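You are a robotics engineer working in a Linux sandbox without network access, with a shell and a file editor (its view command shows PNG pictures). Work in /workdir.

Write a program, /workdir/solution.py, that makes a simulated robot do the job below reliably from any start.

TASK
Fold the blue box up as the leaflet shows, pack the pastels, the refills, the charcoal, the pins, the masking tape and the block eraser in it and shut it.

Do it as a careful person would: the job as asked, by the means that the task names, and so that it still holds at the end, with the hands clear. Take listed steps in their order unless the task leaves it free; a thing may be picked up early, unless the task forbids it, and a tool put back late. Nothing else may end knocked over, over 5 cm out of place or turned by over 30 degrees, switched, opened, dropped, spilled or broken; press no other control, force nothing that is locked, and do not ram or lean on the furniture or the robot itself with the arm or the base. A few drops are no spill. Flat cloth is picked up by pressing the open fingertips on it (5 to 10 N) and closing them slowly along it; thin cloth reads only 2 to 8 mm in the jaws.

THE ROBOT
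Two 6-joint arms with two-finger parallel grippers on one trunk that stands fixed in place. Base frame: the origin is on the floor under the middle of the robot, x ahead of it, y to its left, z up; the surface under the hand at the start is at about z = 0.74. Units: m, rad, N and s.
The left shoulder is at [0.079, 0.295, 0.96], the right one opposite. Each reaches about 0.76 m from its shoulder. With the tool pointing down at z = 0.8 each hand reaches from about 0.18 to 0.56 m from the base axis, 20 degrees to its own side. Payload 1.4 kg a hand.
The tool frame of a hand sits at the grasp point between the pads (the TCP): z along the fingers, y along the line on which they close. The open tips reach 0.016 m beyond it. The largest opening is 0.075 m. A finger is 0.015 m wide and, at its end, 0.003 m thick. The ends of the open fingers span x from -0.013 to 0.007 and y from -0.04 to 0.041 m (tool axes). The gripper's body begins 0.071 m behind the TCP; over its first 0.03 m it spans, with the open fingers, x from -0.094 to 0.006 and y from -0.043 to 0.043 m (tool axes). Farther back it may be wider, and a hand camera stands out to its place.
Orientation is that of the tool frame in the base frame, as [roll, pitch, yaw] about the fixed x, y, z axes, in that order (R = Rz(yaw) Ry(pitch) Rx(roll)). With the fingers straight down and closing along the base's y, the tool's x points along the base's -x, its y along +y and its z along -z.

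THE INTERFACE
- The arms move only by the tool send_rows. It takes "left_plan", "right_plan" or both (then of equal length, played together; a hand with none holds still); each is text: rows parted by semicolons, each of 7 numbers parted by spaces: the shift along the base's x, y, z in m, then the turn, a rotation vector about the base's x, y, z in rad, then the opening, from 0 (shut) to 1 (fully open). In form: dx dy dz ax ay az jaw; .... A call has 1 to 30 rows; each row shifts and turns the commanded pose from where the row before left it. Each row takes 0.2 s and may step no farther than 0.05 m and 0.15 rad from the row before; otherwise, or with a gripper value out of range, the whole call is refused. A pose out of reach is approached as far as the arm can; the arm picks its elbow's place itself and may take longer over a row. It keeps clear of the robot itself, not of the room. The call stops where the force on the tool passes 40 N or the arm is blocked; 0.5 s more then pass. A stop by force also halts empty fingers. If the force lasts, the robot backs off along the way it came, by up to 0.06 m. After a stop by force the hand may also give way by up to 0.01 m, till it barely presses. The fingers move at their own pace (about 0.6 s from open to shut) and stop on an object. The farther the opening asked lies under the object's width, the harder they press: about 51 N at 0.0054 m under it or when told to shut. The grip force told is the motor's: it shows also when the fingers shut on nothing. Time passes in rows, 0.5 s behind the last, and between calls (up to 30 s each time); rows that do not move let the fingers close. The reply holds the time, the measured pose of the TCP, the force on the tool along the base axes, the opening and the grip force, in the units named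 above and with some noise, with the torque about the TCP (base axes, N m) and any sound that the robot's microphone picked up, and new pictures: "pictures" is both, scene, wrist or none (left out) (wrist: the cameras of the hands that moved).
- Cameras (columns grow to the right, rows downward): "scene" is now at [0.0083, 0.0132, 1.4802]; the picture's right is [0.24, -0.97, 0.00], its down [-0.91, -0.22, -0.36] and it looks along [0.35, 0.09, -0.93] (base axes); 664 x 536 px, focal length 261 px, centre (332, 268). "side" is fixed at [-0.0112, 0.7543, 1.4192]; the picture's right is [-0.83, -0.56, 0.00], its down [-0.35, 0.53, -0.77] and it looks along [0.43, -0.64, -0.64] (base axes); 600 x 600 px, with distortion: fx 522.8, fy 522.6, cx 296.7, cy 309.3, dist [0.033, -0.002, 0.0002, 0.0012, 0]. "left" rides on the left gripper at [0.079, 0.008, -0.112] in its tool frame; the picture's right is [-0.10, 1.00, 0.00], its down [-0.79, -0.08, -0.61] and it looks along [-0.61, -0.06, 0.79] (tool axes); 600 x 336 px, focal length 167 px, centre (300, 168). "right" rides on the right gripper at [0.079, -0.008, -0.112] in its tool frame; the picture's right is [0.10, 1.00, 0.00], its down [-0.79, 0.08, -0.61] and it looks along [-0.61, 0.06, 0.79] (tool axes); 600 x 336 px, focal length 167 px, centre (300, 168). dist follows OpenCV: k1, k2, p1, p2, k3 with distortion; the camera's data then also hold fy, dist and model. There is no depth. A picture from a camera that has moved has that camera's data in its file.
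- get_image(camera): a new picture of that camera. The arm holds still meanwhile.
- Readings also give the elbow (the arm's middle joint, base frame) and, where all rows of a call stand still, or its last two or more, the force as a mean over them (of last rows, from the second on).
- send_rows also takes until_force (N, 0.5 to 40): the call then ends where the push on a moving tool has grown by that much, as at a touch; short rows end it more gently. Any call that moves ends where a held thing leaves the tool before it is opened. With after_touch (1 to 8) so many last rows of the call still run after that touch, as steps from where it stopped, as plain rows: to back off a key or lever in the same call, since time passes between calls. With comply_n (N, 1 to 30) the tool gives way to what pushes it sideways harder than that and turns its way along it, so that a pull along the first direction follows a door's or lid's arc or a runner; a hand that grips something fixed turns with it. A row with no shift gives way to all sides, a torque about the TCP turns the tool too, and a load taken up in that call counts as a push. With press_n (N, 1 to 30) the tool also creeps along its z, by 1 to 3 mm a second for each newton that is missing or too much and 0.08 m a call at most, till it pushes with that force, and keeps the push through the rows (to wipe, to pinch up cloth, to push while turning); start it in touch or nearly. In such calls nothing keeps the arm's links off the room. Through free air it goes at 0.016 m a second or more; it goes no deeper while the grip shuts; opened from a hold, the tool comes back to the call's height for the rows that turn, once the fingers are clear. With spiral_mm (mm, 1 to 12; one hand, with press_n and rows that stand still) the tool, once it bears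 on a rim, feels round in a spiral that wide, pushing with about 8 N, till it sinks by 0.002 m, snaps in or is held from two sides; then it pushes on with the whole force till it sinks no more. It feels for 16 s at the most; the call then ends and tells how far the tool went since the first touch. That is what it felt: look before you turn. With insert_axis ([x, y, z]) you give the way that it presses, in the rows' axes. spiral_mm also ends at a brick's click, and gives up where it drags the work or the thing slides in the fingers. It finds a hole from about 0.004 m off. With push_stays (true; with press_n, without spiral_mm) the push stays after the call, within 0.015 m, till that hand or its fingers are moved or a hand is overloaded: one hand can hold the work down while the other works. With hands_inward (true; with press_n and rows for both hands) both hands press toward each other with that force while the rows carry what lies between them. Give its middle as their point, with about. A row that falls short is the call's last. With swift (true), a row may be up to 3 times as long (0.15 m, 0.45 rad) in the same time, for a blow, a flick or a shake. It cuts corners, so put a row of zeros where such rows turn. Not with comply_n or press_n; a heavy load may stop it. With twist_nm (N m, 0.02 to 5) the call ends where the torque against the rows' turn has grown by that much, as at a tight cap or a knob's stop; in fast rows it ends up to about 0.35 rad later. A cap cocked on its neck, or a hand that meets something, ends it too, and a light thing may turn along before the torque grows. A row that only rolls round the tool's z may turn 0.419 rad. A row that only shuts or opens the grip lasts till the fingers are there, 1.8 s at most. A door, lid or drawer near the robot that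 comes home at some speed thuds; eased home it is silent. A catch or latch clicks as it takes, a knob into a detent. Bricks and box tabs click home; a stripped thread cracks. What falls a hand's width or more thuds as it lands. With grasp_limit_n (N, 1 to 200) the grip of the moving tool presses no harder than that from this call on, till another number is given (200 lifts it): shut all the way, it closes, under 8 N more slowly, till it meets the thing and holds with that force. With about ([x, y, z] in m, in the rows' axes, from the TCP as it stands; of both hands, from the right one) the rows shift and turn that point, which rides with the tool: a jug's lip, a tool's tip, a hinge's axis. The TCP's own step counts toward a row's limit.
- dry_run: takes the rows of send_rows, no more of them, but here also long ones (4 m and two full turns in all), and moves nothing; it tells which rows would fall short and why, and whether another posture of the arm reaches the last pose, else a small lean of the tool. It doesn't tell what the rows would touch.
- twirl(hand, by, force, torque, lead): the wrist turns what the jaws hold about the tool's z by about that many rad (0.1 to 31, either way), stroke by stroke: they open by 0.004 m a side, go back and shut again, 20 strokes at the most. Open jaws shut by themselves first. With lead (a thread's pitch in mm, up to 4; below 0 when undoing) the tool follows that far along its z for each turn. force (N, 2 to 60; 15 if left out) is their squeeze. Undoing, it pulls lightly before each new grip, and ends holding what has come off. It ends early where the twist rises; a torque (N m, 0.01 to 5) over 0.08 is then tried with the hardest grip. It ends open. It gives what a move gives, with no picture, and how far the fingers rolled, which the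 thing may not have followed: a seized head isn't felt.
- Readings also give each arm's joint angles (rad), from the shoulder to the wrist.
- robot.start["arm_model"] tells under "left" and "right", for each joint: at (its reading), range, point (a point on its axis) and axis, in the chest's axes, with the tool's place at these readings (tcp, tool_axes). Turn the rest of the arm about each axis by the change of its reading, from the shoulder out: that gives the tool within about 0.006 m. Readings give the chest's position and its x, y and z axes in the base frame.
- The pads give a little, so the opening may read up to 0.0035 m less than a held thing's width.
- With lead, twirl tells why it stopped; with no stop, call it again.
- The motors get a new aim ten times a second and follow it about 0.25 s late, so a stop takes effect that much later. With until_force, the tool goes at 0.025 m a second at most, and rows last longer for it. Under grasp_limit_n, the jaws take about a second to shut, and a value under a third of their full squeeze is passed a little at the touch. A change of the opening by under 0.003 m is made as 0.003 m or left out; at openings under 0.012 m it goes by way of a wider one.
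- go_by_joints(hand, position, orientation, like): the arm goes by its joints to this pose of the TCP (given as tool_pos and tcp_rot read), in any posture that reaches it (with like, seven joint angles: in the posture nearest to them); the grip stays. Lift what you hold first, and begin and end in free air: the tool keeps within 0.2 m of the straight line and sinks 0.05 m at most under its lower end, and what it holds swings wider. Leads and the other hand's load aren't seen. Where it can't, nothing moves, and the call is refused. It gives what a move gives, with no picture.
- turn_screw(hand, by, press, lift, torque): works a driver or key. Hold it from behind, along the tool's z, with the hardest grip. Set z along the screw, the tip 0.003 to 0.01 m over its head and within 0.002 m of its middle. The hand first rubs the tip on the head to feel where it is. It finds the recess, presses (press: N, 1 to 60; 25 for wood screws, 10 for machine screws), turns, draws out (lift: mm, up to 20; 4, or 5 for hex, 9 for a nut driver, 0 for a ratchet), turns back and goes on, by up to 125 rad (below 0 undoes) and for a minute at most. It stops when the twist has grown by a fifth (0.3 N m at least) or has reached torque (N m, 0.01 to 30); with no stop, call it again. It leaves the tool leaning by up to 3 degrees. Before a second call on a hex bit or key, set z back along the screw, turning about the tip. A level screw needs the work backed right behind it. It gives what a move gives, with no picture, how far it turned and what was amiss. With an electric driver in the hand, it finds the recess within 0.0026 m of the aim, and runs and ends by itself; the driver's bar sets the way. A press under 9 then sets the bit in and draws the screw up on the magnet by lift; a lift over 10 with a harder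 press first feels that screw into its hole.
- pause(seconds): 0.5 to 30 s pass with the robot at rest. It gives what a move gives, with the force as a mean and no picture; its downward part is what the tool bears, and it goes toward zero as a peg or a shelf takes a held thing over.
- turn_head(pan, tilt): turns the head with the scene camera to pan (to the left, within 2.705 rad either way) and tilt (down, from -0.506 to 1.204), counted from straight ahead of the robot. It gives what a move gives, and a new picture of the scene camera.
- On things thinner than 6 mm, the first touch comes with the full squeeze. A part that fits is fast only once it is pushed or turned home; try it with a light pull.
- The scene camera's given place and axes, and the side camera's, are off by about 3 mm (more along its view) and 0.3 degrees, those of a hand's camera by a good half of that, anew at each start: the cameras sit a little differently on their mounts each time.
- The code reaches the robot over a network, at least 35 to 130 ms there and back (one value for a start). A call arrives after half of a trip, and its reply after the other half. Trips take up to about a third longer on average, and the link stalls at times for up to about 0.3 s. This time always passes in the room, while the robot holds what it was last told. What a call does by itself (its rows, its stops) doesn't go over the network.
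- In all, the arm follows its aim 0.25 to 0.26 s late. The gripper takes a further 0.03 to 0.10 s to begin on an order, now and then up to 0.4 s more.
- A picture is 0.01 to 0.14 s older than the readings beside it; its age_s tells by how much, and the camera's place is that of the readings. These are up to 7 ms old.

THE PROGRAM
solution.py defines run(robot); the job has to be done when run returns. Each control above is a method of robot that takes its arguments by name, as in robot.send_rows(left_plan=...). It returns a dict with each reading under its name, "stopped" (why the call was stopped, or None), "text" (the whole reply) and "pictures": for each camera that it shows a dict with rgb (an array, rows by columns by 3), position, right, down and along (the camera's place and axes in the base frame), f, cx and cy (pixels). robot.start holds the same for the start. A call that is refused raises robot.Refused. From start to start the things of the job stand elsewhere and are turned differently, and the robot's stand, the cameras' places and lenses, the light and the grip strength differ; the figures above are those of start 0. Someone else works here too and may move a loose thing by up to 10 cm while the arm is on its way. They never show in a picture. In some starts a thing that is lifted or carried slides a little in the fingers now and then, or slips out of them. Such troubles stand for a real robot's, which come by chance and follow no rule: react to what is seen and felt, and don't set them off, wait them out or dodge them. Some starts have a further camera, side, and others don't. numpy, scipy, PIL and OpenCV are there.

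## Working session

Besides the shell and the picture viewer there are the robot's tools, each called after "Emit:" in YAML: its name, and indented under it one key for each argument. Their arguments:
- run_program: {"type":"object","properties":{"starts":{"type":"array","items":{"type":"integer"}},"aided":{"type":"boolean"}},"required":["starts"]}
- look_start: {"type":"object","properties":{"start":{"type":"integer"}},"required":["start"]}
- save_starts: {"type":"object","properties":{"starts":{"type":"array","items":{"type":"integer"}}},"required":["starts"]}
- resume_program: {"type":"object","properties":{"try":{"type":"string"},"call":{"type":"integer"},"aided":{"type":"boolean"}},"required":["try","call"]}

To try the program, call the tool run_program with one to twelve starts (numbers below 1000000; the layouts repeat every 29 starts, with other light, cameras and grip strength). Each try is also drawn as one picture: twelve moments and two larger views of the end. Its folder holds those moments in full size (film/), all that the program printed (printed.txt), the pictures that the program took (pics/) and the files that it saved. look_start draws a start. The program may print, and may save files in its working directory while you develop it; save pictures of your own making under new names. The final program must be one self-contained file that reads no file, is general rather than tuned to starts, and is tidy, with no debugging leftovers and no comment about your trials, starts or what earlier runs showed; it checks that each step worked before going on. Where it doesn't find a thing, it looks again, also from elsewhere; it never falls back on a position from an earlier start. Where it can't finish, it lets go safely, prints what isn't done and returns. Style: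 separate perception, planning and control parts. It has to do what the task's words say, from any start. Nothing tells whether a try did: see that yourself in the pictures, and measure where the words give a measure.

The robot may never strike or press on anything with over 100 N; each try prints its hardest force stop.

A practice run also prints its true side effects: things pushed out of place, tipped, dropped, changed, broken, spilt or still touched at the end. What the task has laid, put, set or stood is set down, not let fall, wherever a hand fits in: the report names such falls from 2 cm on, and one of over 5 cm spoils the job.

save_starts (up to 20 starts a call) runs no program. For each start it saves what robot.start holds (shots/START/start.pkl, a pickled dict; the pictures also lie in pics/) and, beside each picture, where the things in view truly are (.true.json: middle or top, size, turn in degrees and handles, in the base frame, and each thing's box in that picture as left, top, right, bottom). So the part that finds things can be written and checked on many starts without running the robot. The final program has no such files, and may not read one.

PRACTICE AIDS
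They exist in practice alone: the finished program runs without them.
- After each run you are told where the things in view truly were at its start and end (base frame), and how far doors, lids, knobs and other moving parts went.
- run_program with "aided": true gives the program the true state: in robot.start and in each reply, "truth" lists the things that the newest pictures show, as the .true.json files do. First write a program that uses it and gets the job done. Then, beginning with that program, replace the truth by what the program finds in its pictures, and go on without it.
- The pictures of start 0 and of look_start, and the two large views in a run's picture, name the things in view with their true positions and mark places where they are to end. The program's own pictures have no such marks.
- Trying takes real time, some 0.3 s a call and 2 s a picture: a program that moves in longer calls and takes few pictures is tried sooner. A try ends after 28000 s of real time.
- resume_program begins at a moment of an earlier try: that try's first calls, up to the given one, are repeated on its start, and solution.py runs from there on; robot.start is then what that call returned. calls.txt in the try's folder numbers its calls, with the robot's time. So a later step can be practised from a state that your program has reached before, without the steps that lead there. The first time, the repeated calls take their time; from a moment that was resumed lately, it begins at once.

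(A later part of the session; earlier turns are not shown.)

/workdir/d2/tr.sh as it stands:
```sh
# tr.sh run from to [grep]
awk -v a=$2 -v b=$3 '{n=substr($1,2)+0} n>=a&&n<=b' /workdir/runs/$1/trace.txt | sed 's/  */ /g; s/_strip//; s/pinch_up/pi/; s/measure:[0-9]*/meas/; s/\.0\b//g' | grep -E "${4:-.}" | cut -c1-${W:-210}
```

Emit:
run_program:
  starts: [113,114,115,116,117,118,119,120]
  aided: true

```text
start 113: the program ran to its end; ended at 1380 s after 646 calls; force stops 0; side effects: none; picture: runs/106_start113/film.png
truly, at the start (base frame, m): blue box middle [0.393, -0.101, 0.741], turned -8.0 degrees; pastels middle [0.433, 0.326, 0.753], turned 96.0 degrees; blue box inside top [0.393, -0.099, 0.743], turned -8.0 degrees; refills middle [0.447, -0.373, 0.753], turned -104.0 degrees; charcoal middle [0.348, 0.323, 0.753], turned 86.0 degrees; pins middle [0.528, -0.4, 0.753], turned -114.0 degrees; masking tape middle [0.263, 0.32, 0.754], turned 95.0 degrees; block eraser middle [0.608, -0.426, 0.753], turned -105.0 degrees; blue box left lid wing middle [0.309, 0.105, 0.741], turned to 0.0 degrees (shut 90.0, open 0.0); blue box left back ear middle [0.286, 0.011, 0.741], turned to 0.0 degrees (shut 90.0, open 0.0); blue box left front ear middle [0.26, -0.184, 0.741], turned to -0.0 degrees (shut 90.0, open 0.0); blue box left side middle [0.273, -0.085, 0.741], turned to 0.0 degrees (shut 90.0, open 0.0); blue box front wall middle [0.38, -0.198, 0.741], turned to -0.0 degrees (shut 90.0, open 0.0); blue box lid middle [0.417, 0.088, 0.741], turned to 0.0 degrees (shut 90.0, open 0.0); blue box wall top middle [0.376, -0.225, 0.741], turned to -0.0 degrees (shut 90.0, open 0.0); blue box back wall middle [0.405, -0.004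, 0.741], turned to -0.0 degrees (shut 90.0, open 0.0)
truly, at the end (base frame, m): blue box middle [0.399, -0.085, 0.741], turned -7.0 degrees; pastels middle [0.351, -0.054, 0.751], turned -5.0 degrees; blue box inside top [0.4, -0.084, 0.743], turned -7.0 degrees; refills middle [0.437, -0.109, 0.751], turned -8.0 degrees; charcoal middle [0.357, -0.106, 0.751], turned -8.0 degrees; pins middle [0.46, -0.069, 0.751], turned -151.0 degrees; masking tape middle [0.417, -0.054, 0.752], turned -123.0 degrees; block eraser middle [0.433, -0.139, 0.751], turned -4.0 degrees; felt pad middle [0.348, 0.323, 0.742], turned 92.0 degrees; cork pad middle [0.528, -0.4, 0.742], turned -108.0 degrees; blue box left front ear middle [0.324, -0.148, 0.765], turned to 89.6 degrees (shut 90.0, open 0.0); blue box wall top middle [0.391, -0.156, 0.789], turned to 90.4 degrees (shut 90.0, open 0.0); rocker button middle [0.53, -0.53, 0.748], turned -90.0 degrees; blue box front wall middle [0.391, -0.159, 0.765], turned to 89.4 degrees (shut 90.0, open 0.0); blue box lid flap middle [0.392, -0.148, 0.772], turned to 86.4 degrees (shut 90.0, open 0.0); blue box inner wall middle [0.392, -0.153, 0.765], turned to 90.1 degrees (shut 90.0, open 0.0)
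truly, parts that move: blue box left lid wing turns from 90 (shut) to 0 (open) degrees: 0 at the start, 0 to 153.8 on the way, 89.2 at the end; blue box left back ear turns from 90 (shut) to 0 (open) degrees: 0 at the start, -23.4 to 156.4 on the way, 89.5 at the end; blue box left front ear turns from 90 (shut) to 0 (open) degrees: -0 at the start, -23.1 to 145.2 on the way, 89.6 at the end; blue box left side turns from 90 (shut) to 0 (open) degrees: 0 at the start, 0 to 146.5 on the way, 89.6 at the end; blue box front wall turns from 90 (shut) to 0 (open) degrees: -0 at the start, -0.3 to 90.5 on the way, 89.4 at the end; blue box lid turns from 90 (shut) to 0 (open) degrees: 0 at the start, -0.4 to 94.1 on the way, 91.7 at the end; blue box wall top turns from 90 (shut) to 0 (open) degrees: -0 at the start, -8.2 to 108.9 on the way, 90.4 at the end; blue box back wall turns from 90 (shut) to 0 (open) degrees: -0 at the start, -1.5 to 90.6 on the way, 87.3 at the end
| 0@12 pi:14 pi:27 sw:85 | 1@58 pi:13 pi:26 sw:83 | 2@101 <l:83 | 3@103 <l:83 | 4@105 pi:18/14 | 5@116 tu:84 | 6@135 tu:85 | 7@155 tu:90 | 8@172 tu:90 | 9@203 pi:21 cr:41,41/58,47/26 tu:91,9/80,104/99 pr:91 | 10@297 pi:19 sw:77 | 11@329 pi:14 sw:89 | 12@365 pi:16 sw:89 | 13@402 pas:-3-0 y1 | 14@422 ref:-2-1 y1 | 15@443 cha:+3+1 y1 | 16@464 pin:-1-2 y0 | 17@484 mas:-2-3 y0 | 18@507 blo:-2-3 y1 | 19@528 <l:89 | 20@531 <l:88 | 21@533 | 22@557 li:12 pu:39 | 23@591 cl:89,92 pr:91 pr:93 | END@645 t=1380 cpu=148

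start 114: the program ran to its end; ended at 1702 s after 784 calls; force stops 1, the hardest at 40 N; side effects: none; picture: runs/106_start114/film.png
truly, at the start (base frame, m): blue box middle [0.437, 0.067, 0.741], turned -6.0 degrees; pastels middle [0.503, 0.459, 0.753], turned -117.0 degrees; blue box inside top [0.437, 0.068, 0.743], turned -6.0 degrees; refills middle [0.35, -0.376, 0.753], turned -4.0 degrees; charcoal middle [0.576, 0.414, 0.753], turned -127.0 degrees; pins middle [0.362, -0.291, 0.753], turned -14.0 degrees; masking tape middle [0.648, 0.37, 0.754], turned -118.0 degrees; block eraser middle [0.374, -0.207, 0.753], turned -5.0 degrees; blue box left back ear middle [0.328, 0.177, 0.741], turned to 0.0 degrees (shut 90.0, open 0.0); blue box left front ear middle [0.306, -0.019, 0.741], turned to -0.0 degrees (shut 90.0, open 0.0); blue box left lid wing middle [0.349, 0.271, 0.741], turned to 0.0 degrees (shut 90.0, open 0.0); blue box back wall middle [0.448, 0.164, 0.741], turned to -0.0 degrees (shut 90.0, open 0.0); blue box left side middle [0.317, 0.08, 0.741], turned to 0.0 degrees (shut 90.0, open 0.0); blue box lid middle [0.458, 0.256, 0.741], turned to 0.0 degrees (shut 90.0, open 0.0); blue box wall top middle [0.423, -0.057, 0.741], turned to -0.0 degrees (shut 90.0, open 0.0); blue box inner wall middle [0.42, -0.083, 0.741], turned to 0.0 degrees (shut 90.0, open 0.0)
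truly, at the end (base frame, m): blue box middle [0.353, -0.079, 0.741], turned -3.0 degrees; pastels middle [0.31, -0.049, 0.751], turned 177.0 degrees; blue box inside top [0.353, -0.078, 0.743], turned -3.0 degrees; refills middle [0.396, -0.097, 0.751], turned -3.0 degrees; charcoal middle [0.307, -0.103, 0.751], turned 177.0 degrees; pins middle [0.415, -0.058, 0.751], turned 43.0 degrees; masking tape middle [0.372, -0.043, 0.752], turned -122.0 degrees; block eraser middle [0.393, -0.125, 0.751], turned -2.0 degrees; cork pad middle [0.362, -0.291, 0.742], turned -8.0 degrees; blue box wall top middle [0.349, -0.15, 0.789], turned to 90.1 degrees (shut 90.0, open 0.0); blue box left front ear middle [0.282, -0.146, 0.765], turned to 89.6 degrees (shut 90.0, open 0.0); blue box front wall middle [0.349, -0.154, 0.765], turned to 89.4 degrees (shut 90.0, open 0.0); blue box inner wall middle [0.349, -0.146, 0.765], turned to 89.0 degrees (shut 90.0, open 0.0); blue box lid flap middle [0.349, -0.142, 0.77], turned to 87.2 degrees (shut 90.0, open 0.0); felt pad middle [0.575, 0.415, 0.742], turned -121.0 degrees; blue box right front ear middle [0.416, -0.154, 0.765], turned to 89.6 degrees (shut 90.0, open 0.0)
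truly, parts that move: blue box left back ear turns from 90 (shut) to 0 (open) degrees: 0 at the start, -22.3 to 156.6 on the way, 89.4 at the end; blue box left front ear turns from 90 (shut) to 0 (open) degrees: -0 at the start, -22 to 145.9 on the way, 89.6 at the end; blue box left lid wing turns from 90 (shut) to 0 (open) degrees: 0 at the start, 0 to 154.1 on the way, 89.5 at the end; blue box back wall turns from 90 (shut) to 0 (open) degrees: -0 at the start, -5 to 90.6 on the way, 87.4 at the end; blue box left side turns from 90 (shut) to 0 (open) degrees: 0 at the start, 0 to 146.1 on the way, 89.2 at the end; blue box lid turns from 90 (shut) to 0 (open) degrees: 0 at the start, -0.4 to 95 on the way, 92.3 at the end; blue box wall top turns from 90 (shut) to 0 (open) degrees: -0 at the start, -7.8 to 94.7 on the way, 90.1 at the end; blue box inner wall turns from 90 (shut) to 0 (open) degrees: 0 at the start, 0 to 112.3 on the way, 89 at the end
| 0@12 pi:34/16 sw:18 sw:83 | 1@114 pi:17 sw:81 | 2@146 <l:80 sw:89 | 3@169 <l:81 | 4@172 pi:10/6 pi:19/13 | 5@195 tu:84 | 6@213 tu:84 | 7@238 tu:90 | 8@257 tu:91 | 9@278 pi:21 [Trouble row 2 (row 2: the arm would meet the robot's body; short by ] cr:23,100/3,100/24 [Lost the box is not where it was] cr:23,8/3,20/24 cr:47,68/51,1/24 tu:90,99/79,80/100 pr:93/89 | 10@443 pi:19 sw:77 | 11@475 [Trouble stopped in row 10 (left hand): the force on the tool passed ] pi:15 sw:91 | 12@523 pi:18 sw:90 | 13@558 pas:+5+2 y0 | 14@579 ref:+3+2 y0 | 15@598 [Trouble the charcoal is no longer between the fingers] cha:-1-0 y0 | 16@627 pin:-0+1 y0 | 17@646 mas:+5+2 y0 | 18@666 [Trouble no sign of the block eraser] blo:+2+1 y2 | 19@691 <l:90 | 20@694 <l:89 | 21@696 | 22@698 li:12 pu:37 | 23@735 cl:95,86/94 pr:89/95 pr:85/92 | END@783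 t=1702 cpu=175

start 115: the program ran to its end; ended at 1272 s after 585 calls; force stops 0; side effects: none; picture: runs/106_start115/film.png
truly, at the start (base frame, m): blue box middle [0.415, -0.186, 0.741], turned -5.0 degrees; pastels middle [0.33, 0.211, 0.753], turned -60.0 degrees; blue box inside top [0.415, -0.185, 0.743], turned -5.0 degrees; refills middle [0.343, -0.48, 0.753], turned -67.0 degrees; charcoal middle [0.407, 0.248, 0.753], turned -70.0 degrees; pins middle [0.423, -0.452, 0.753], turned -77.0 degrees; masking tape middle [0.483, 0.285, 0.754], turned -61.0 degrees; block eraser middle [0.503, -0.424, 0.753], turned -68.0 degrees; blue box left front ear middle [0.286, -0.275, 0.741], turned to -0.0 degrees (shut 90.0, open 0.0); blue box left lid wing middle [0.322, 0.016, 0.741], turned to 0.0 degrees (shut 90.0, open 0.0); blue box left side middle [0.295, -0.176, 0.741], turned to 0.0 degrees (shut 90.0, open 0.0); blue box front wall middle [0.406, -0.284, 0.741], turned to -0.0 degrees (shut 90.0, open 0.0); blue box wall top middle [0.404, -0.311, 0.741], turned to -0.0 degrees (shut 90.0, open 0.0); blue box inner wall middle [0.401, -0.337, 0.741], turned to 0.0 degrees (shut 90.0, open 0.0); blue box left back ear middle [0.304, -0.079, 0.741], turned to 0.0 degrees (shut 90.0, open 0.0); blue box lid middle [0.431, 0.003, 0.741], turned to 0.0 degrees (shut 90.0, open 0.0)
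truly, at the end (base frame, m): blue box middle [0.385, -0.133, 0.741], turned 5.0 degrees; pastels middle [0.336, -0.113, 0.751], turned 8.0 degrees; blue box inside top [0.385, -0.131, 0.743], turned 5.0 degrees; refills middle [0.428, -0.146, 0.751], turned 5.0 degrees; charcoal middle [0.348, -0.163, 0.751], turned 5.0 degrees; pins middle [0.44, -0.103, 0.751], turned -72.0 degrees; masking tape middle [0.397, -0.095, 0.752], turned -55.0 degrees; block eraser middle [0.431, -0.174, 0.751], turned 8.0 degrees; cork pad middle [0.423, -0.452, 0.742], turned -71.0 degrees; blue box left front ear middle [0.325, -0.21, 0.765], turned to 89.6 degrees (shut 90.0, open 0.0); blue box wall top middle [0.392, -0.203, 0.788], turned to 91.4 degrees (shut 90.0, open 0.0); blue box front wall middle [0.392, -0.207, 0.765], turned to 89.4 degrees (shut 90.0, open 0.0); felt pad middle [0.407, 0.249, 0.742], turned -64.0 degrees; blue box lid flap middle [0.391, -0.195, 0.771], turned to 87.5 degrees (shut 90.0, open 0.0); blue box inner wall middle [0.391, -0.199, 0.765], turned to 87.7 degrees (shut 90.0, open 0.0); blue box left side middle [0.289, -0.142, 0.765], turned to 89.6 degrees (shut 90.0, open 0.0)
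truly, parts that move: blue box left front ear turns from 90 (shut) to 0 (open) degrees: -0 at the start, -20.6 to 145.8 on the way, 89.6 at the end; blue box left lid wing turns from 90 (shut) to 0 (open) degrees: 0 at the start, 0 to 153.5 on the way, 89.2 at the end; blue box left side turns from 90 (shut) to 0 (open) degrees: 0 at the start, 0 to 145.5 on the way, 89.6 at the end; blue box front wall turns from 90 (shut) to 0 (open) degrees: -0 at the start, -0.6 to 90.5 on the way, 89.4 at the end; blue box wall top turns from 90 (shut) to 0 (open) degrees: -0 at the start, -6.6 to 102.9 on the way, 91.4 at the end; blue box inner wall turns from 90 (shut) to 0 (open) degrees: 0 at the start, 0 to 119.9 on the way, 87.7 at the end; blue box left back ear turns from 90 (shut) to 0 (open) degrees: 0 at the start, -20.9 to 156.1 on the way, 89.4 at the end; blue box lid turns from 90 (shut) to 0 (open) degrees: 0 at the start, -0.3 to 94.7 on the way, 92 at the end
| 0@12 pi:18 sw:83 | 1@44 pi:17 sw:83 | 2@76 <l:83 | 3@78 <l:82 | 4@80 pi:15 pi:23 | 5@103 tu:85 | 6@124 tu:85 | 7@144 tu:90 | 8@162 tu:89 | 9@181 cr:39,69/57,13/30 tu:89,104/79,8/100 pr:91 | 10@265 pi:16 sw:77 | 11@299 pi:17 sw:89 | 12@345 pi:19 sw:91 | 13@379 pas:+2-1 y3 | 14@397 ref:+2+1 y2 | 15@416 cha:+6-1 y3 | 16@434 pin:-1-1 y0 | 17@453 mas:+2+1 y0 | 18@471 blo:-1+5 y6 | 19@491 <l:90 | 20@494 <l:90 | 21@496 | 22@498 li:13 pu:39 | 23@533 cl:94,87/94 pr:93 pr:91 | END@584 t=1272 cpu=106

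start 116: the program ran to its end; ended at 1060 s after 409 calls; force stops 1, the hardest at 40 N; side effects: none; picture: runs/106_start116/film.png
truly, at the start (base frame, m): blue box middle [0.448, -0.008, 0.741], turned 14.0 degrees; pastels middle [0.371, 0.411, 0.753], turned -77.0 degrees; blue box inside top [0.448, -0.006, 0.743], turned 14.0 degrees; refills middle [0.54, -0.273, 0.753], turned 94.0 degrees; charcoal middle [0.455, 0.424, 0.753], turned -87.0 degrees; pins middle [0.455, -0.273, 0.753], turned 84.0 degrees; masking tape middle [0.539, 0.437, 0.754], turned -78.0 degrees; block eraser middle [0.37, -0.273, 0.753], turned 93.0 degrees; blue box left lid wing middle [0.295, 0.153, 0.741], turned to 0.0 degrees (shut 90.0, open 0.0); blue box lid middle [0.402, 0.177, 0.741], turned to 0.0 degrees (shut 90.0, open 0.0); blue box lid flap middle [0.381, 0.262, 0.741], turned to 0.0 degrees (shut 90.0, open 0.0); blue box back wall middle [0.424, 0.087, 0.741], turned to -0.0 degrees (shut 90.0, open 0.0); blue box left back ear middle [0.308, 0.057, 0.741], turned to 0.0 degrees (shut 90.0, open 0.0); blue box right lid wing middle [0.508, 0.206, 0.741], turned to 0.0 degrees (shut 90.0, open 0.0); blue box right back ear middle [0.541, 0.115, 0.741], turned to 0.0 degrees (shut 90.0, open 0.0); cork pad middle [0.455, -0.273, 0.742], turned 90.0 degrees
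truly, at the end (base frame, m): blue box middle [0.375, 0.005, 0.742], turned 24.0 degrees; pastels middle [0.371, 0.413, 0.753], turned -78.0 degrees; blue box inside top [0.375, 0.006, 0.743], turned 24.0 degrees; refills middle [0.54, -0.273, 0.753], turned 94.0 degrees; charcoal middle [0.455, 0.426, 0.753], turned -88.0 degrees; pins middle [0.455, -0.273, 0.753], turned 84.0 degrees; masking tape middle [0.539, 0.438, 0.754], turned -79.0 degrees; block eraser middle [0.37, -0.273, 0.753], turned 93.0 degrees; blue box lid flap middle [0.26, 0.258, 0.742], turned to 0.8 degrees (shut 90.0, open 0.0); felt pad middle [0.455, 0.426, 0.742], turned -82.0 degrees; blue box right lid wing middle [0.395, 0.226, 0.742], turned to 0.7 degrees (shut 90.0, open 0.0); cork pad middle [0.455, -0.273, 0.742], turned 90.0 degrees; blue box lid middle [0.296, 0.178, 0.741], turned to -0.0 degrees (shut 90.0, open 0.0); blue box left lid wing middle [0.195, 0.135, 0.742], turned to 0.3 degrees (shut 90.0, open 0.0); blue box left front ear middle [0.344, -0.093, 0.767], turned to 79.9 degrees (shut 90.0, open 0.0); blue box inner wall middle [0.436, -0.129, 0.756], turned to 24.9 degrees (shut 90.0, open 0.0)
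truly, parts that move: blue box left lid wing turns from 90 (shut) to 0 (open) degrees: 0 at the start, 0 to 0.3 on the way, 0.3 at the end; blue box lid turns from 90 (shut) to 0 (open) degrees: 0 at the start, -0.1 to 3.9 on the way, -0 at the end; blue box lid flap turns from 90 (shut) to 0 (open) degrees: 0 at the start, 0 to 0.9 on the way, 0.8 at the end; blue box back wall turns from 90 (shut) to 0 (open) degrees: -0 at the start, -5 to 0.9 on the way, -0.1 at the end; blue box left back ear turns from 90 (shut) to 0 (open) degrees: 0 at the start, -22.5 to 156.7 on the way, 90.4 at the end; blue box right lid wing turns from 90 (shut) to 0 (open) degrees: 0 at the start, 0 to 0.8 on the way, 0.7 at the end; blue box right back ear turns from 90 (shut) to 0 (open) degrees: 0 at the start, -19 to 155.3 on the way, 89.8 at the end; blue box left front ear turns from 90 (shut) to 0 (open) degrees: -0 at the start, -22.2 to 139.9 on the way, 79.9 at the end
| 0@12 pi:21 sw:84 | 1@74 [Trouble stopped in row 10 (right hand): the force on the tool passed] pi:0 pi:14 pi:17 sw:87/83 | 2@164 <l:80 sw:84 | 3@198 <l:85 | 4@200 pi:18/3 | 5@222 tu:81 | 6@242 tu:17/27 tu:85 | 7@303 tu:90 | 8@321 tu:89 | 9@351 pi:20/14 [Trouble the arms have no room for it] cr:-1,9,14 pi:23 [Trouble the arms have no room for it] cr:-0,9,25 [Trouble the arms have no room for it] cr:-0,9,24 [Trouble the arms have no room for it] cr:0,7,25 [Trouble the arms have no room for it] cr:0,7,25 [Trouble the arms have no room for it] cr:0,7,26 FAILED t=1060 cpu=224

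start 117: the program ran to its end; ended at 913 s after 389 calls; force stops 1, the hardest at 50 N; side effects: none; picture: runs/106_start117/film.png
truly, at the start (base frame, m): blue box middle [0.463, -0.062, 0.741], turned 42.0 degrees; pastels middle [0.514, 0.29, 0.753], turned 92.0 degrees; blue box inside top [0.462, -0.06, 0.743], turned 42.0 degrees; refills middle [0.359, -0.353, 0.753], turned 174.0 degrees; charcoal middle [0.429, 0.293, 0.753], turned 82.0 degrees; pins middle [0.344, -0.437, 0.753], turned 164.0 degrees; masking tape middle [0.344, 0.295, 0.754], turned 91.0 degrees; block eraser middle [0.329, -0.52, 0.753], turned 173.0 degrees; blue box left side middle [0.373, -0.141, 0.741], turned to 0.0 degrees (shut 90.0, open 0.0); blue box left front ear middle [0.44, -0.216, 0.741], turned to -0.0 degrees (shut 90.0, open 0.0); blue box left back ear middle [0.309, -0.069, 0.741], turned to 0.0 degrees (shut 90.0, open 0.0); felt pad middle [0.429, 0.293, 0.742], turned 88.0 degrees; blue box front wall middle [0.528, -0.135, 0.741], turned to -0.0 degrees (shut 90.0, open 0.0); blue box wall top middle [0.546, -0.155, 0.741], turned to -0.0 degrees (shut 90.0, open 0.0); cork pad middle [0.344, -0.437, 0.742], turned 170.0 degrees; blue box inner wall middle [0.563, -0.175, 0.741], turned to -0.0 degrees (shut 90.0, open 0.0)
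truly, at the end (base frame, m): blue box middle [0.366, -0.075, 0.742], turned 23.0 degrees; pastels middle [0.516, 0.307, 0.753], turned 92.0 degrees; blue box inside top [0.365, -0.073, 0.743], turned 23.0 degrees; refills middle [0.359, -0.353, 0.753], turned 174.0 degrees; charcoal middle [0.431, 0.31, 0.753], turned 82.0 degrees; pins middle [0.344, -0.437, 0.753], turned 164.0 degrees; masking tape middle [0.346, 0.313, 0.754], turned 91.0 degrees; block eraser middle [0.329, -0.52, 0.753], turned 173.0 degrees; cork pad middle [0.344, -0.437, 0.742], turned 170.0 degrees; felt pad middle [0.431, 0.312, 0.742], turned 88.0 degrees; blue box left front ear middle [0.331, -0.17, 0.768], turned to 83.6 degrees (shut 90.0, open 0.0); blue box lid flap middle [0.256, 0.181, 0.742], turned to 0.2 degrees (shut 90.0, open 0.0); blue box inner wall middle [0.42, -0.2, 0.766], turned to 35.9 degrees (shut 90.0, open 0.0); blue box wall top middle [0.415, -0.189, 0.743], turned to 30.1 degrees (shut 90.0, open 0.0); blue box left side middle [0.275, -0.114, 0.765], turned to 84.8 degrees (shut 90.0, open 0.0); blue box front wall middle [0.404, -0.165, 0.742], turned to -0.1 degrees (shut 90.0, open 0.0)
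truly, parts that move: blue box left side turns from 90 (shut) to 0 (open) degrees: 0 at the start, 0 to 146.8 on the way, 84.8 at the end; blue box left front ear turns from 90 (shut) to 0 (open) degrees: -0 at the start, -23.9 to 146 on the way, 83.6 at the end; blue box left back ear turns from 90 (shut) to 0 (open) degrees: 0 at the start, -24.2 to 156 on the way, 89.7 at the end; blue box front wall turns from 90 (shut) to 0 (open) degrees: -0 at the start, -0.5 to 0.9 on the way, -0.1 at the end; blue box wall top turns from 90 (shut) to 0 (open) degrees: -0 at the start, -0 to 64.6 on the way, 30.1 at the end; blue box inner wall turns from 90 (shut) to 0 (open) degrees: -0 at the start, -0 to 69.2 on the way, 35.9 at the end; blue box lid flap turns from 90 (shut) to 0 (open) degrees: 0 at the start, 0 to 0.2 on the way, 0.2 at the end; blue box right lid wing turns from 90 (shut) to 0 (open) degrees: 0 at the start, 0 to 0.3 on the way, 0.2 at the end
| 0@12 pi:33/13 sw:13 pi:26 sw:86 | 1@155 pi:13 [Trouble stopped in row 10 (right hand): the force on the tool passed] pi:22 sw:84 | 2@203 <l:82 | 3@206 <l:84 | 4@209 pi:20/13 | 5@222 tu:84 | 6@251 tu:84 | 7@273 tu:90 | 8@293 tu:89 | 9@313 pi:19 [Trouble the arms have no room for it] cr:-0,4/0,16/21 pi:23/27 [Trouble the arms have no room for it] cr:-0,7/1,19/27 [Trouble the arms have no room for it] cr:-1,12/1,16/27 pi:23/36 [Trouble the arms have no room for it] cr:-2,36/30,32/36 [Trouble the arms have no room for it] cr:-2,37/30,30/36 [Trouble the arms have no room for it] cr:-1,36/30,31/36 FAILED t=912 cpu=168

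start 118: the program ran to its end; ended at 1395 s after 652 calls; force stops 0; side effects: none; picture: runs/106_start118/film.png
truly, at the start (base frame, m): blue box middle [0.443, -0.15, 0.741], turned 36.0 degrees; pastels middle [0.52, 0.209, 0.753], turned 96.0 degrees; blue box inside top [0.442, -0.148, 0.743], turned 36.0 degrees; refills middle [0.479, -0.407, 0.753], turned -174.0 degrees; charcoal middle [0.435, 0.207, 0.753], turned 86.0 degrees; pins middle [0.481, -0.492, 0.753], turned 176.0 degrees; masking tape middle [0.35, 0.204, 0.754], turned 95.0 degrees; block eraser middle [0.484, -0.577, 0.753], turned -175.0 degrees; blue box left front ear middle [0.405, -0.301, 0.741], turned to -0.0 degrees (shut 90.0, open 0.0); blue box left side middle [0.346, -0.22, 0.741], turned to 0.0 degrees (shut 90.0, open 0.0); blue box front wall middle [0.5, -0.228, 0.741], turned to -0.0 degrees (shut 90.0, open 0.0); blue box wall top middle [0.516, -0.25, 0.741], turned to -0.0 degrees (shut 90.0, open 0.0); blue box inner wall middle [0.532, -0.271, 0.741], turned to -0.0 degrees (shut 90.0, open 0.0); blue box left back ear middle [0.288, -0.142, 0.741], turned to 0.0 degrees (shut 90.0, open 0.0); cork pad middle [0.481, -0.492, 0.742], turned -178.0 degrees; felt pad middle [0.435, 0.207, 0.742], turned 92.0 degrees
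truly, at the end (base frame, m): blue box middle [0.365, -0.044, 0.741], turned -5.0 degrees; pastels middle [0.323, -0.018, 0.751], turned 177.0 degrees; blue box inside top [0.365, -0.043, 0.743], turned -5.0 degrees; refills middle [0.402, -0.067, 0.751], turned 175.0 degrees; charcoal middle [0.322, -0.07, 0.751], turned -4.0 degrees; pins middle [0.424, -0.024, 0.751], turned 170.0 degrees; masking tape middle [0.382, -0.015, 0.752], turned 29.0 degrees; block eraser middle [0.402, -0.094, 0.751], turned -6.0 degrees; cork pad middle [0.481, -0.492, 0.742], turned -179.0 degrees; felt pad middle [0.435, 0.208, 0.742], turned 91.0 degrees; blue box wall top middle [0.358, -0.115, 0.789], turned to 81.6 degrees (shut 90.0, open 0.0); blue box left front ear middle [0.291, -0.109, 0.765], turned to 89.6 degrees (shut 90.0, open 0.0); blue box front wall middle [0.358, -0.118, 0.765], turned to 89.4 degrees (shut 90.0, open 0.0); blue box inner wall middle [0.359, -0.111, 0.766], turned to 97.4 degrees (shut 90.0, open 0.0); blue box lid flap middle [0.359, -0.107, 0.766], turned to 85.7 degrees (shut 90.0, open 0.0); rocker button middle [0.58, -0.58, 0.748], turned -90.0 degrees
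truly, parts that move: blue box left front ear turns from 90 (shut) to 0 (open) degrees: -0 at the start, -20.9 to 145.9 on the way, 89.6 at the end; blue box left side turns from 90 (shut) to 0 (open) degrees: 0 at the start, 0 to 145.6 on the way, 89.6 at the end; blue box front wall turns from 90 (shut) to 0 (open) degrees: -0 at the start, -0.3 to 90.5 on the way, 89.4 at the end; blue box wall top turns from 90 (shut) to 0 (open) degrees: -0 at the start, -6.6 to 95.3 on the way, 81.6 at the end; blue box inner wall turns from 90 (shut) to 0 (open) degrees: -0 at the start, -0 to 110.8 on the way, 97.4 at the end; blue box left back ear turns from 90 (shut) to 0 (open) degrees: 0 at the start, -21.2 to 155.9 on the way, 89.5 at the end; blue box lid turns from 90 (shut) to 0 (open) degrees: -0 at the start, -0.5 to 94.1 on the way, 94 at the end; blue box back wall turns from 90 (shut) to 0 (open) degrees: -0 at the start, -3 to 90.6 on the way, 87.4 at the end
| 0@12 pi:14 pi:21 sw:83 | 1@59 pi:19 sw:84 | 2@109 <l:82 | 3@111 <l:84 | 4@113 pi:15 pi:26 | 5@135 tu:84 | 6@154 tu:85 | 7@172 tu:88 | 8@191 tu:90 | 9@209 cr:44,68/51,6/27 tu:87,85/80,47/99 pr:90 | 10@294 pi:19 sw:72 | 11@334 pi:16 sw:91 | 12@379 pi:19 sw:93 | 13@418 pas:-2-3 y0 | 14@438 ref:-2-0 y1 | 15@457 cha:+4-0 y0 | 16@476 pin:-4-1 y0 | 17@496 [Trouble no sign of the masking tape] | 18@520 blo:-0+2 y0 | 19@537 <l:91 | 20@540 <l:94 | 21@542 | 22@544 li:13 pu:38 | 23@595 cl:91/87,90/93 pr:96 pr:94 | END@651 t=1394 cpu=123

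start 119: the program ran to its end; ended at 1616 s after 678 calls; force stops 0; side effects: none; picture: runs/106_start119/film.png
truly, at the start (base frame, m): blue box middle [0.386, -0.085, 0.741], turned -24.0 degrees; pastels middle [0.402, 0.311, 0.753], turned -100.0 degrees; blue box inside top [0.387, -0.084, 0.743], turned -24.0 degrees; refills middle [0.38, -0.385, 0.753], turned -81.0 degrees; charcoal middle [0.484, 0.291, 0.753], turned -110.0 degrees; pins middle [0.465, -0.378, 0.753], turned -91.0 degrees; masking tape middle [0.567, 0.271, 0.754], turned -101.0 degrees; block eraser middle [0.55, -0.371, 0.753], turned -82.0 degrees; blue box front wall middle [0.347, -0.175, 0.741], turned to -0.0 degrees (shut 90.0, open 0.0); blue box wall top middle [0.336, -0.199, 0.741], turned to -0.0 degrees (shut 90.0, open 0.0); blue box inner wall middle [0.325, -0.223, 0.741], turned to 0.0 degrees (shut 90.0, open 0.0); blue box right front ear middle [0.456, -0.225, 0.741], turned to -0.0 degrees (shut 90.0, open 0.0); blue box left front ear middle [0.236, -0.128, 0.741], turned to -0.0 degrees (shut 90.0, open 0.0); blue box right side middle [0.496, -0.134, 0.741], turned to 0.0 degrees (shut 90.0, open 0.0); blue box left side middle [0.276, -0.036, 0.741], turned to 0.0 degrees (shut 90.0, open 0.0); blue box back wall middle [0.426, 0.004, 0.741], turned to -0.0 degrees (shut 90.0, open 0.0)
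truly, at the end (base frame, m): blue box middle [0.365, -0.094, 0.741], turned -2.0 degrees; pastels middle [0.318, -0.069, 0.751], turned -1.0 degrees; blue box inside top [0.365, -0.092, 0.743], turned -2.0 degrees; refills middle [0.406, -0.113, 0.751], turned -1.0 degrees; charcoal middle [0.326, -0.121, 0.751], turned -1.0 degrees; pins middle [0.422, -0.071, 0.751], turned -93.0 degrees; masking tape middle [0.381, -0.06, 0.752], turned -102.0 degrees; block eraser middle [0.405, -0.137, 0.751], turned 0.0 degrees; cork pad middle [0.465, -0.378, 0.742], turned -85.0 degrees; blue box wall top middle [0.363, -0.165, 0.789], turned to 84.9 degrees (shut 90.0, open 0.0); blue box left front ear middle [0.295, -0.163, 0.765], turned to 89.6 degrees (shut 90.0, open 0.0); felt pad middle [0.484, 0.291, 0.742], turned -104.0 degrees; blue box front wall middle [0.363, -0.168, 0.765], turned to 89.4 degrees (shut 90.0, open 0.0); rocker button middle [0.53, -0.53, 0.748], turned -90.0 degrees; blue box inner wall middle [0.363, -0.161, 0.766], turned to 94.2 degrees (shut 90.0, open 0.0); blue box lid flap middle [0.363, -0.156, 0.767], turned to 85.9 degrees (shut 90.0, open 0.0)
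truly, parts that move: blue box front wall turns from 90 (shut) to 0 (open) degrees: -0 at the start, -0.6 to 90.6 on the way, 89.4 at the end; blue box wall top turns from 90 (shut) to 0 (open) degrees: -0 at the start, -5.9 to 100.7 on the way, 84.9 at the end; blue box inner wall turns from 90 (shut) to 0 (open) degrees: 0 at the start, -0.2 to 113.3 on the way, 94.2 at the end; blue box right front ear turns from 90 (shut) to 0 (open) degrees: -0 at the start, -19.6 to 146 on the way, 89.6 at the end; blue box left front ear turns from 90 (shut) to 0 (open) degrees: -0 at the start, -18.7 to 145 on the way, 89.6 at the end; blue box right side turns from 90 (shut) to 0 (open) degrees: 0 at the start, 0 to 145.2 on the way, 89.2 at the end; blue box left side turns from 90 (shut) to 0 (open) degrees: 0 at the start, 0 to 144.7 on the way, 89.7 at the end; blue box back wall turns from 90 (shut) to 0 (open) degrees: -0 at the start, -2.3 to 90.6 on the way, 88 at the end
| 0@12 pi:17 sw:85 | 1@46 pi:17 sw:83 | 2@78 <l:82 | 3@81 <l:85 | 4@84 pi:17/12 pi:29/24 | 5@106 tu:84 | 6@126 tu:84 | 7@145 tu:91 | 8@165 tu:90 | 9@194 [Trouble row 2 (row 2: the arm would meet the robot's body; short by ] cr:38,14/2,21/37 [Trouble row 2 (row 2: the arm would meet the robot's body; short by ] cr:45,11/5,25/29 [Trouble row 2 (row 2: the arm would meet the robot's body; short by ] cr:46,9/6,26 cr:45/39,10/53,64/26 tu:89,99/79,28/100 pr:89 | 10@353 pi:17 sw:74 | 11@387 pi:15 sw:90 | 12@433 pi:19 sw:89 | 13@467 pas:+1-2 y1 | 14@485 ref:+0-0 y1 | 15@505 cha:+6-1 y1 | 16@524 pin:-4-1 y0 | 17@543 mas:+1-1 y0 | 18@562 blo:-1+5 y3 | 19@580 <l:90 | 20@583 <l:89 | 21@585 | 22@587 li:14/10 pu:40/35 | 23@622 cl:91,96/93 pr:91/95 pr:98/94 | END@677 t=1616 cpu=224

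start 120: the program ran to its end; ended at 1441 s after 657 calls; force stops 0; side effects: none; picture: runs/106_start120/film.png
truly, at the start (base frame, m): blue box middle [0.455, -0.202, 0.741], turned -13.0 degrees; pastels middle [0.333, 0.23, 0.753], turned -92.0 degrees; blue box inside top [0.455, -0.2, 0.743], turned -13.0 degrees; refills middle [0.463, -0.474, 0.753], turned -85.0 degrees; charcoal middle [0.417, 0.222, 0.753], turned -102.0 degrees; pins middle [0.548, -0.472, 0.753], turned -95.0 degrees; masking tape middle [0.502, 0.214, 0.754], turned -93.0 degrees; block eraser middle [0.633, -0.47, 0.753], turned -86.0 degrees; blue box left lid wing middle [0.392, 0.011, 0.741], turned to 0.0 degrees (shut 90.0, open 0.0); blue box left back ear middle [0.36, -0.08, 0.741], turned to 0.0 degrees (shut 90.0, open 0.0); felt pad middle [0.417, 0.222, 0.742], turned -96.0 degrees; blue box lid middle [0.498, -0.017, 0.741], turned to 0.0 degrees (shut 90.0, open 0.0); blue box left side middle [0.338, -0.175, 0.741], turned to 0.0 degrees (shut 90.0, open 0.0); blue box lid flap middle [0.518, 0.069, 0.741], turned to 0.0 degrees (shut 90.0, open 0.0); blue box back wall middle [0.477, -0.107, 0.741], turned to -0.0 degrees (shut 90.0, open 0.0); blue box left front ear middle [0.315, -0.272, 0.741], turned to -0.0 degrees (shut 90.0, open 0.0)
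truly, at the end (base frame, m): blue box middle [0.383, -0.141, 0.741], turned 6.0 degrees; pastels middle [0.335, -0.122, 0.751], turned 6.0 degrees; blue box inside top [0.382, -0.14, 0.743], turned 6.0 degrees; refills middle [0.426, -0.154, 0.751], turned 5.0 degrees; charcoal middle [0.339, -0.174, 0.751], turned -172.0 degrees; pins middle [0.434, -0.108, 0.751], turned -178.0 degrees; masking tape middle [0.393, -0.106, 0.752], turned -88.0 degrees; block eraser middle [0.43, -0.18, 0.751], turned -174.0 degrees; blue box left front ear middle [0.324, -0.219, 0.765], turned to 89.6 degrees (shut 90.0, open 0.0); blue box wall top middle [0.391, -0.212, 0.788], turned to 91.2 degrees (shut 90.0, open 0.0); blue box front wall middle [0.391, -0.215, 0.765], turned to 89.4 degrees (shut 90.0, open 0.0); blue box inner wall middle [0.39, -0.208, 0.765], turned to 87.9 degrees (shut 90.0, open 0.0); blue box lid flap middle [0.39, -0.204, 0.769], turned to 86.7 degrees (shut 90.0, open 0.0); felt pad middle [0.417, 0.222, 0.742], turned -96.0 degrees; blue box left side middle [0.287, -0.152, 0.765], turned to 89.7 degrees (shut 90.0, open 0.0); blue box left lid wing middle [0.291, -0.147, 0.77], turned to 90.9 degrees (shut 90.0, open 0.0)
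truly, parts that move: blue box left lid wing turns from 90 (shut) to 0 (open) degrees: 0 at the start, 0 to 156.4 on the way, 90.9 at the end; blue box left back ear turns from 90 (shut) to 0 (open) degrees: 0 at the start, -20.5 to 156.2 on the way, 89.4 at the end; blue box lid turns from 90 (shut) to 0 (open) degrees: 0 at the start, -0.4 to 95.1 on the way, 92.9 at the end; blue box left side turns from 90 (shut) to 0 (open) degrees: 0 at the start, 0 to 145.4 on the way, 89.7 at the end; blue box lid flap turns from 90 (shut) to 0 (open) degrees: 0 at the start, 0 to 145.4 on the way, 86.7 at the end; blue box back wall turns from 90 (shut) to 0 (open) degrees: -0 at the start, -4 to 90.6 on the way, 87.5 at the end; blue box left front ear turns from 90 (shut) to 0 (open) degrees: -0 at the start, -20.2 to 146.1 on the way, 89.6 at the end; blue box inner wall turns from 90 (shut) to 0 (open) degrees: 0 at the start, 0 to 114.6 on the way, 87.9 at the end
| 0@12 pi:11 pi:21 sw:82 | 1@63 pi:11 pi:24 sw:82 | 2@106 <l:83 | 3@108 <l:82 | 4@110 pi:15 pi:27 | 5@133 tu:84 | 6@153 tu:85 | 7@174 tu:90 | 8@195 tu:88 | 9@224 cr:44,66/50,7/27 tu:91,97/80,86/100 pr:90 | 10@298 pi:17 sw:77 | 11@340 pi:18 sw:91 | 12@391 pi:17 sw:91 | 13@427 [Slipped stopped in row 4 (left hand): the held thing left the tool; ] pas:+5-1 y0 | 14@458 ref:+1-2 y1 | 15@480 cha:-2+0 y5 | 16@502 pin:-5+2 y0 | 17@523 mas:-1+0 y0 | 18@542 blo:+1-3 y3 | 19@562 <l:91 | 20@565 <l:92 | 21@567 | 22@569 li:13 pu:39 | 23@604 cl:95,96 pr:92 pr:91 | END@656 t=1441 cpu=155
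```

```bash
cd /workdir; cat d2/off.py | head -30; for r in 114 116 117 119; do echo == $r; W=260 bash d2/tr.sh 106_start$r 0 2000 'Crack|SHORT (crack|pinch|sweep|turn|hold|prepare)'; done; grep -h "Crack" runs/10[26]_*/trace.txt | awk '{print $4}' | sort -n | tr '\n' ' '
```

```text
import glob,json,pickle,sys,time,os
for _f in sorted(glob.glob('/workdir/src/[a-z]_*.py')): exec(compile(open(_f).read(),_f,'exec'))
np.set_printoptions(precision=2,suppress=True,linewidth=200)
def start(n): return pickle.load(open(f'/workdir/shots/{n}/start.pkl','rb'))
def truth(n):
    o={}
    for f in glob.glob(f'/workdir/shots/{n}/pics/*.true.json'):
        j=json.load(open(f)); j=j if isinstance(j,list) else next(v for v in j.values() if isinstance(v,list))
        for t in j: o[t['name']]=t
    return o
def start_view(n,cam='scene'):
    st=start(n); ch={h:Chain(st,h) for h in HANDS}; b=Belief(ch)
    post={h:(np.array(st[h+'_joint angles'])[JOINTS],75) for h in HANDS}
    return View(cam,st['pictures'][cam],b,post),b
def sheet(ims,cols,path='/workdir/tmp/a.png'):
    ims=list(ims)
    while len(ims)%cols: ims.append(0*ims[0])
    cv2.imwrite(path,np.vstack([np.hstack(ims[i:i+cols]) for i in range(0,len(ims),cols)]))
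== 114
#302 Crack room 4 hand=right cost=0 tilt=0 hold 0,62 -> 345,45,24 by WallGrip
#311 Crack room 3 hand=right cost=0 tilt=0 hold 0,62 
#322 SHORT crack:2599 [('left hand out of reach, approached as far as the arm can', "row 2 (row 2: the arm would meet the robot's body; short by 0.004 m and 0.017 rad)")] 14 rows; apart 102 [[0.628, 0.404, 2.657, -0.589, 1.562, 0.015], [0.616, 0.812, 1.353, 1.
#328 Crack room 9 hand=right cost=0 tilt=0 hold 0,62 -> 355,0,16 by WallGrip
#338 Crack room 9 hand=right cost=0 tilt=0 hold 0,62 
#353 Crack room 6 hand=right cost=0 tilt=0 hold 0,62 
== 116
#362 Crack room -3 hand=right cost=0 tilt=0 hold 0,62 -> 375,0,24 by WallGrip
#372 Crack room -3 hand=right cost=0 tilt=0 hold 0,62 
#388 Crack room -3 hand=right cost=0 tilt=0 hold 0,62 
#392 Crack room -3 hand=right cost=0 tilt=0 hold 0,62 
#396 Crack room -3 hand=right cost=0 tilt=0 hold 0,62 
#400 Crack room -3 hand=right cost=0 tilt=0 hold 0,62 
#404 Crack room -11 hand=right cost=0 tilt=0 hold 0,62 
== 117
#327 Crack room -9 hand=right cost=0 tilt=0 hold 0,62 
#344 Crack room -4 hand=right cost=0 tilt=0 hold 0,62 -> 365,-90,24 by WallGrip
#353 Crack room -4 hand=right cost=0 tilt=0 hold 0,62 
#357 Crack room -4 hand=right cost=0 tilt=0 hold 0,62 
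#376 Crack room -4 hand=right cost=0 tilt=0 hold 0,62 
#380 Crack room -4 hand=right cost=0 tilt=0 hold 0,62 
#384 Crack room -4 hand=right cost=0 tilt=0 hold 0,62 
== 119
#194 Crack room 3 hand=right cost=0 tilt=0 hold 0,62 -> 355,-135,16 by WallGrip
#205 Crack room 2 hand=right cost=0 tilt=0 hold 0,62 
#222 SHORT crack:2608 [('left hand out of reach, approached as far as the arm can', "row 2 (row 2: the arm would meet the robot's body; short by 0.015 m and 0.052 rad)")] 6 rows; apart 64 [[1.036, 0.687, 2.005, -0.158, 1.925, 0.431], [0.237, 0.517, 1.928, 0.71
#231 Crack room 1 hand=right cost=0 tilt=0 hold 0,62 
#249 SHORT crack:2608 [('left hand out of reach, approached as far as the arm can', "row 2 (row 2: the arm would meet the robot's body; short by 0.014 m and 0.052 rad)")] 6 rows; apart 67 [[1.001, 0.63, 2.13, -0.258, 1.886, 0.388], [0.304, 0.531, 1.908, 0.712,
#258 Crack room 1 hand=right cost=0 tilt=0 hold 0,62 
#278 SHORT crack:2608 [('left hand out of reach, approached as far as the arm can', "row 2 (row 2: the arm would meet the robot's body; short by 0.014 m and 0.052 rad)")] 6 rows; apart 65 [[0.998, 0.63, 2.129, -0.256, 1.891, 0.398], [0.301, 0.533, 1.9, 0.713, 
#287 Crack room 1 hand=right cost=0 tilt=0 hold 0,62 
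-11 -9 -4 -4 -4 -4 -4 -4 -3 -3 -3 -3 -3 -3 1 1 1 2 2 2 2 2 2 3 3 4 5 5 5 6 7 7 7 7 9 9 10 10 10 10 10 11 11 12 12 12 12 13 15 16 16 16 17 17 19 20 20 20 20 20 20 
```

```bash
cd /workdir; sed -n '/^class Chain/,/^class Panel/p' src/b_models.py | head -130; grep -n "RADII" src/b_models.py
```

```text
class Chain:
    """Kinematics of one arm, as its motors read; for one posture or for a stack of them."""
    base = np.eye(4)

    def __init__(self, start, hand):
        model = start["arm_model"][hand]
        chest = frame(np.array(start["chest axes"]).T, 1000 * np.array(start["chest position"]))
        self.zero = np.array(model["at"])[JOINTS]
        self.low, self.high = np.array(model["range"])[JOINTS].T
        self.points = apply(chest, 1000 * np.array(model["point"])[JOINTS])
        axes = np.array(model["axis"])[JOINTS] @ chest[:3, :3].T
        self.axes = axes / length(axes)[:, None]
        self.screws = np.zeros((6, 4, 4))
        self.screws[:, :3, :3] = np.cross(np.eye(3), self.axes[:, None])
        self.screws[:, :3, 3] = np.cross(self.points, self.axes)
        turn = rotation(rotation_vector(chest[:3, :3] @ np.array(model["tool_axes"]).T @ DOWN))
        self.tool = frame(turn @ DOWN, apply(chest, 1000 * np.array(model["tcp"])))

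    def forward(self, angles):
        """The tool's pose, and a point on and the direction of each joint's axis."""
        turns = (angles - self.zero)[..., None, None]
        links = (np.eye(4) + np.sin(turns) * self.screws
                 + (1 - np.cos(turns)) * (self.screws @ self.screws))
        links[..., 0, :, :] = self.base @ links[..., 0, :, :]
        for joint in range(1, 6):
            links[..., joint, :, :] = links[..., joint - 1, :, :] @ links[..., joint, :, :]
        points, axes = (np.einsum("...jab,jb->...ja", links[..., :3, :3], vectors)
                        for vectors in (self.points, self.axes))
        return links[..., 5, :, :] @ self.tool, points + links[..., :3, 3], axes

    def jacobian(self, angles):
        pose, points, axes = self.forward(angles)
        sweeps = np.cross(axes, pose[..., None, :3, 3] - points)
        return pose, np.concatenate([sweeps, axes], -1).swapaxes(-1, -2)

    def bearing(self, points):
        return heading(points - self.points[0])

    def solve(self, goal, angles=None, rounds=10):
        """The joint angles nearest to a pose, and by how much they miss it."""
        if angles is None:
            bearing = self.bearing(apply(goal, [-44, 0, -167]))
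            angles = np.tile([0, 0.7, 1.5, 0.6, 1.57, 0], bearing.shape + (1,))
            swivel = wrap(bearing - self.bearing(self.points[3])) * DEG
            angles[..., 0] = self.zero[0] + swivel * self.axes[0, 2]
        weights = np.array([1, 1, 1, 200, 200, 200])
        for _ in range(rounds):
            pose, jacobian = self.jacobian(angles)
            error = weights * difference(goal, pose)
            if length(error).max() < 0.02:
                break
            rows = jacobian.swapaxes(-1, -2) * weights
            step = np.linalg.solve(rows @ rows.swapaxes(-1, -2) + 20 * np.eye(6),
                                   rows @ error[..., None])[..., 0]
            step *= 0.5 / np.maximum(abs(step).max(-1, keepdims=True), 0.5)
            angles = np.clip(angles + step, self.low, self.high)
        return angles, length(error)

    def slack(self, angles):
        """The way left to a joint's stop or to the stretched elbow."""
        return np.minimum(np.minimum(angles - self.low, self.high - angles).min(-1),
                          angles[..., 2] - 0.58)


# The arm as balls.  On the hand: x, y, z and radius in the tool frame, the first four
# riding on the fingers.  On the links: shares of the joints' points, and radius.
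HAND_BALLS = np.array([
    [-7, -23, -5, 13], [1, 6, 2, 6], [-4, 7, -51, 8], [-5, 15, -26, 14], [-76, 50, -66, 4],
    [-76, -50, -66, 4], [-5, 40, -68, 10], [-6, -44, -60, 11], [-63, 4, -93, 26],
    [-40, -7, -135, 32], [80, 0, -119, 30], [29, -5, -121, 14], [-52, 5, -184, 36]], float)
LINK_BALLS = np.array([
    [0, 0, 1, 0, 0, 0, 53], [0, 0, 0, 1, 0, 0, 50], [0, 0, .33, .67, 0, 0, 39],
    [0, 0, .67, .33, 0, 0, 44], [0, 0, 0, 0, 1, 0, 47], [0, 0, 0, .5, .5, 0, 50],
    [0, .25, .75, 0, 0, 0, 55], [0, .5, .5, 0, 0, 0, 55], [0, .75, .25, 0, 0, 0, 55]])
RADII = np.r_[HAND_BALLS[:, 3], LINK_BALLS[:, 6]]
PALM = lattice(np.linspace(-94, 6, 6), np.linspace(-43, 43, 5), [-71, -101])
HAND_BODY = np.r_[PALM, lattice([30, 60, 80, 98], [-22, 0, 22], [-100, -135]),
                  lattice([-79, -44, -9], [-35, 0, 35], [-130, -165])]


def finger_points(gap, side, heights=(8, 20, 32, 44, 58, 72)):
    """Points on one finger (tool frame), at these distances from its tip."""
    return np.array([[x, side * (gap / 2 + y), TIP[2] - height] for height in heights
                     for x in (-9 - 0.45 * height, -1.5, 6) for y in (0, 3 + 0.28 * height)])


def hand_points(gap):
    return np.r_[HAND_BODY, finger_points(gap, 1), finger_points(gap, -1)]


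def arm_balls(chain, angles, gap):
    pose, points, _ = chain.forward(angles)
    spread = np.outer([1, -1, 1, -1] + [0] * 9, Y) * np.asarray(gap)[..., None, None] / 2
    return np.concatenate([apply(pose, HAND_BALLS[:, :3] + spread), LINK_BALLS[:, :6] @ points], -2)


CARD = 2.8


@dataclass(frozen=True)
class Panel:
90:RADII = np.r_[HAND_BALLS[:, 3], LINK_BALLS[:, 6]]
```

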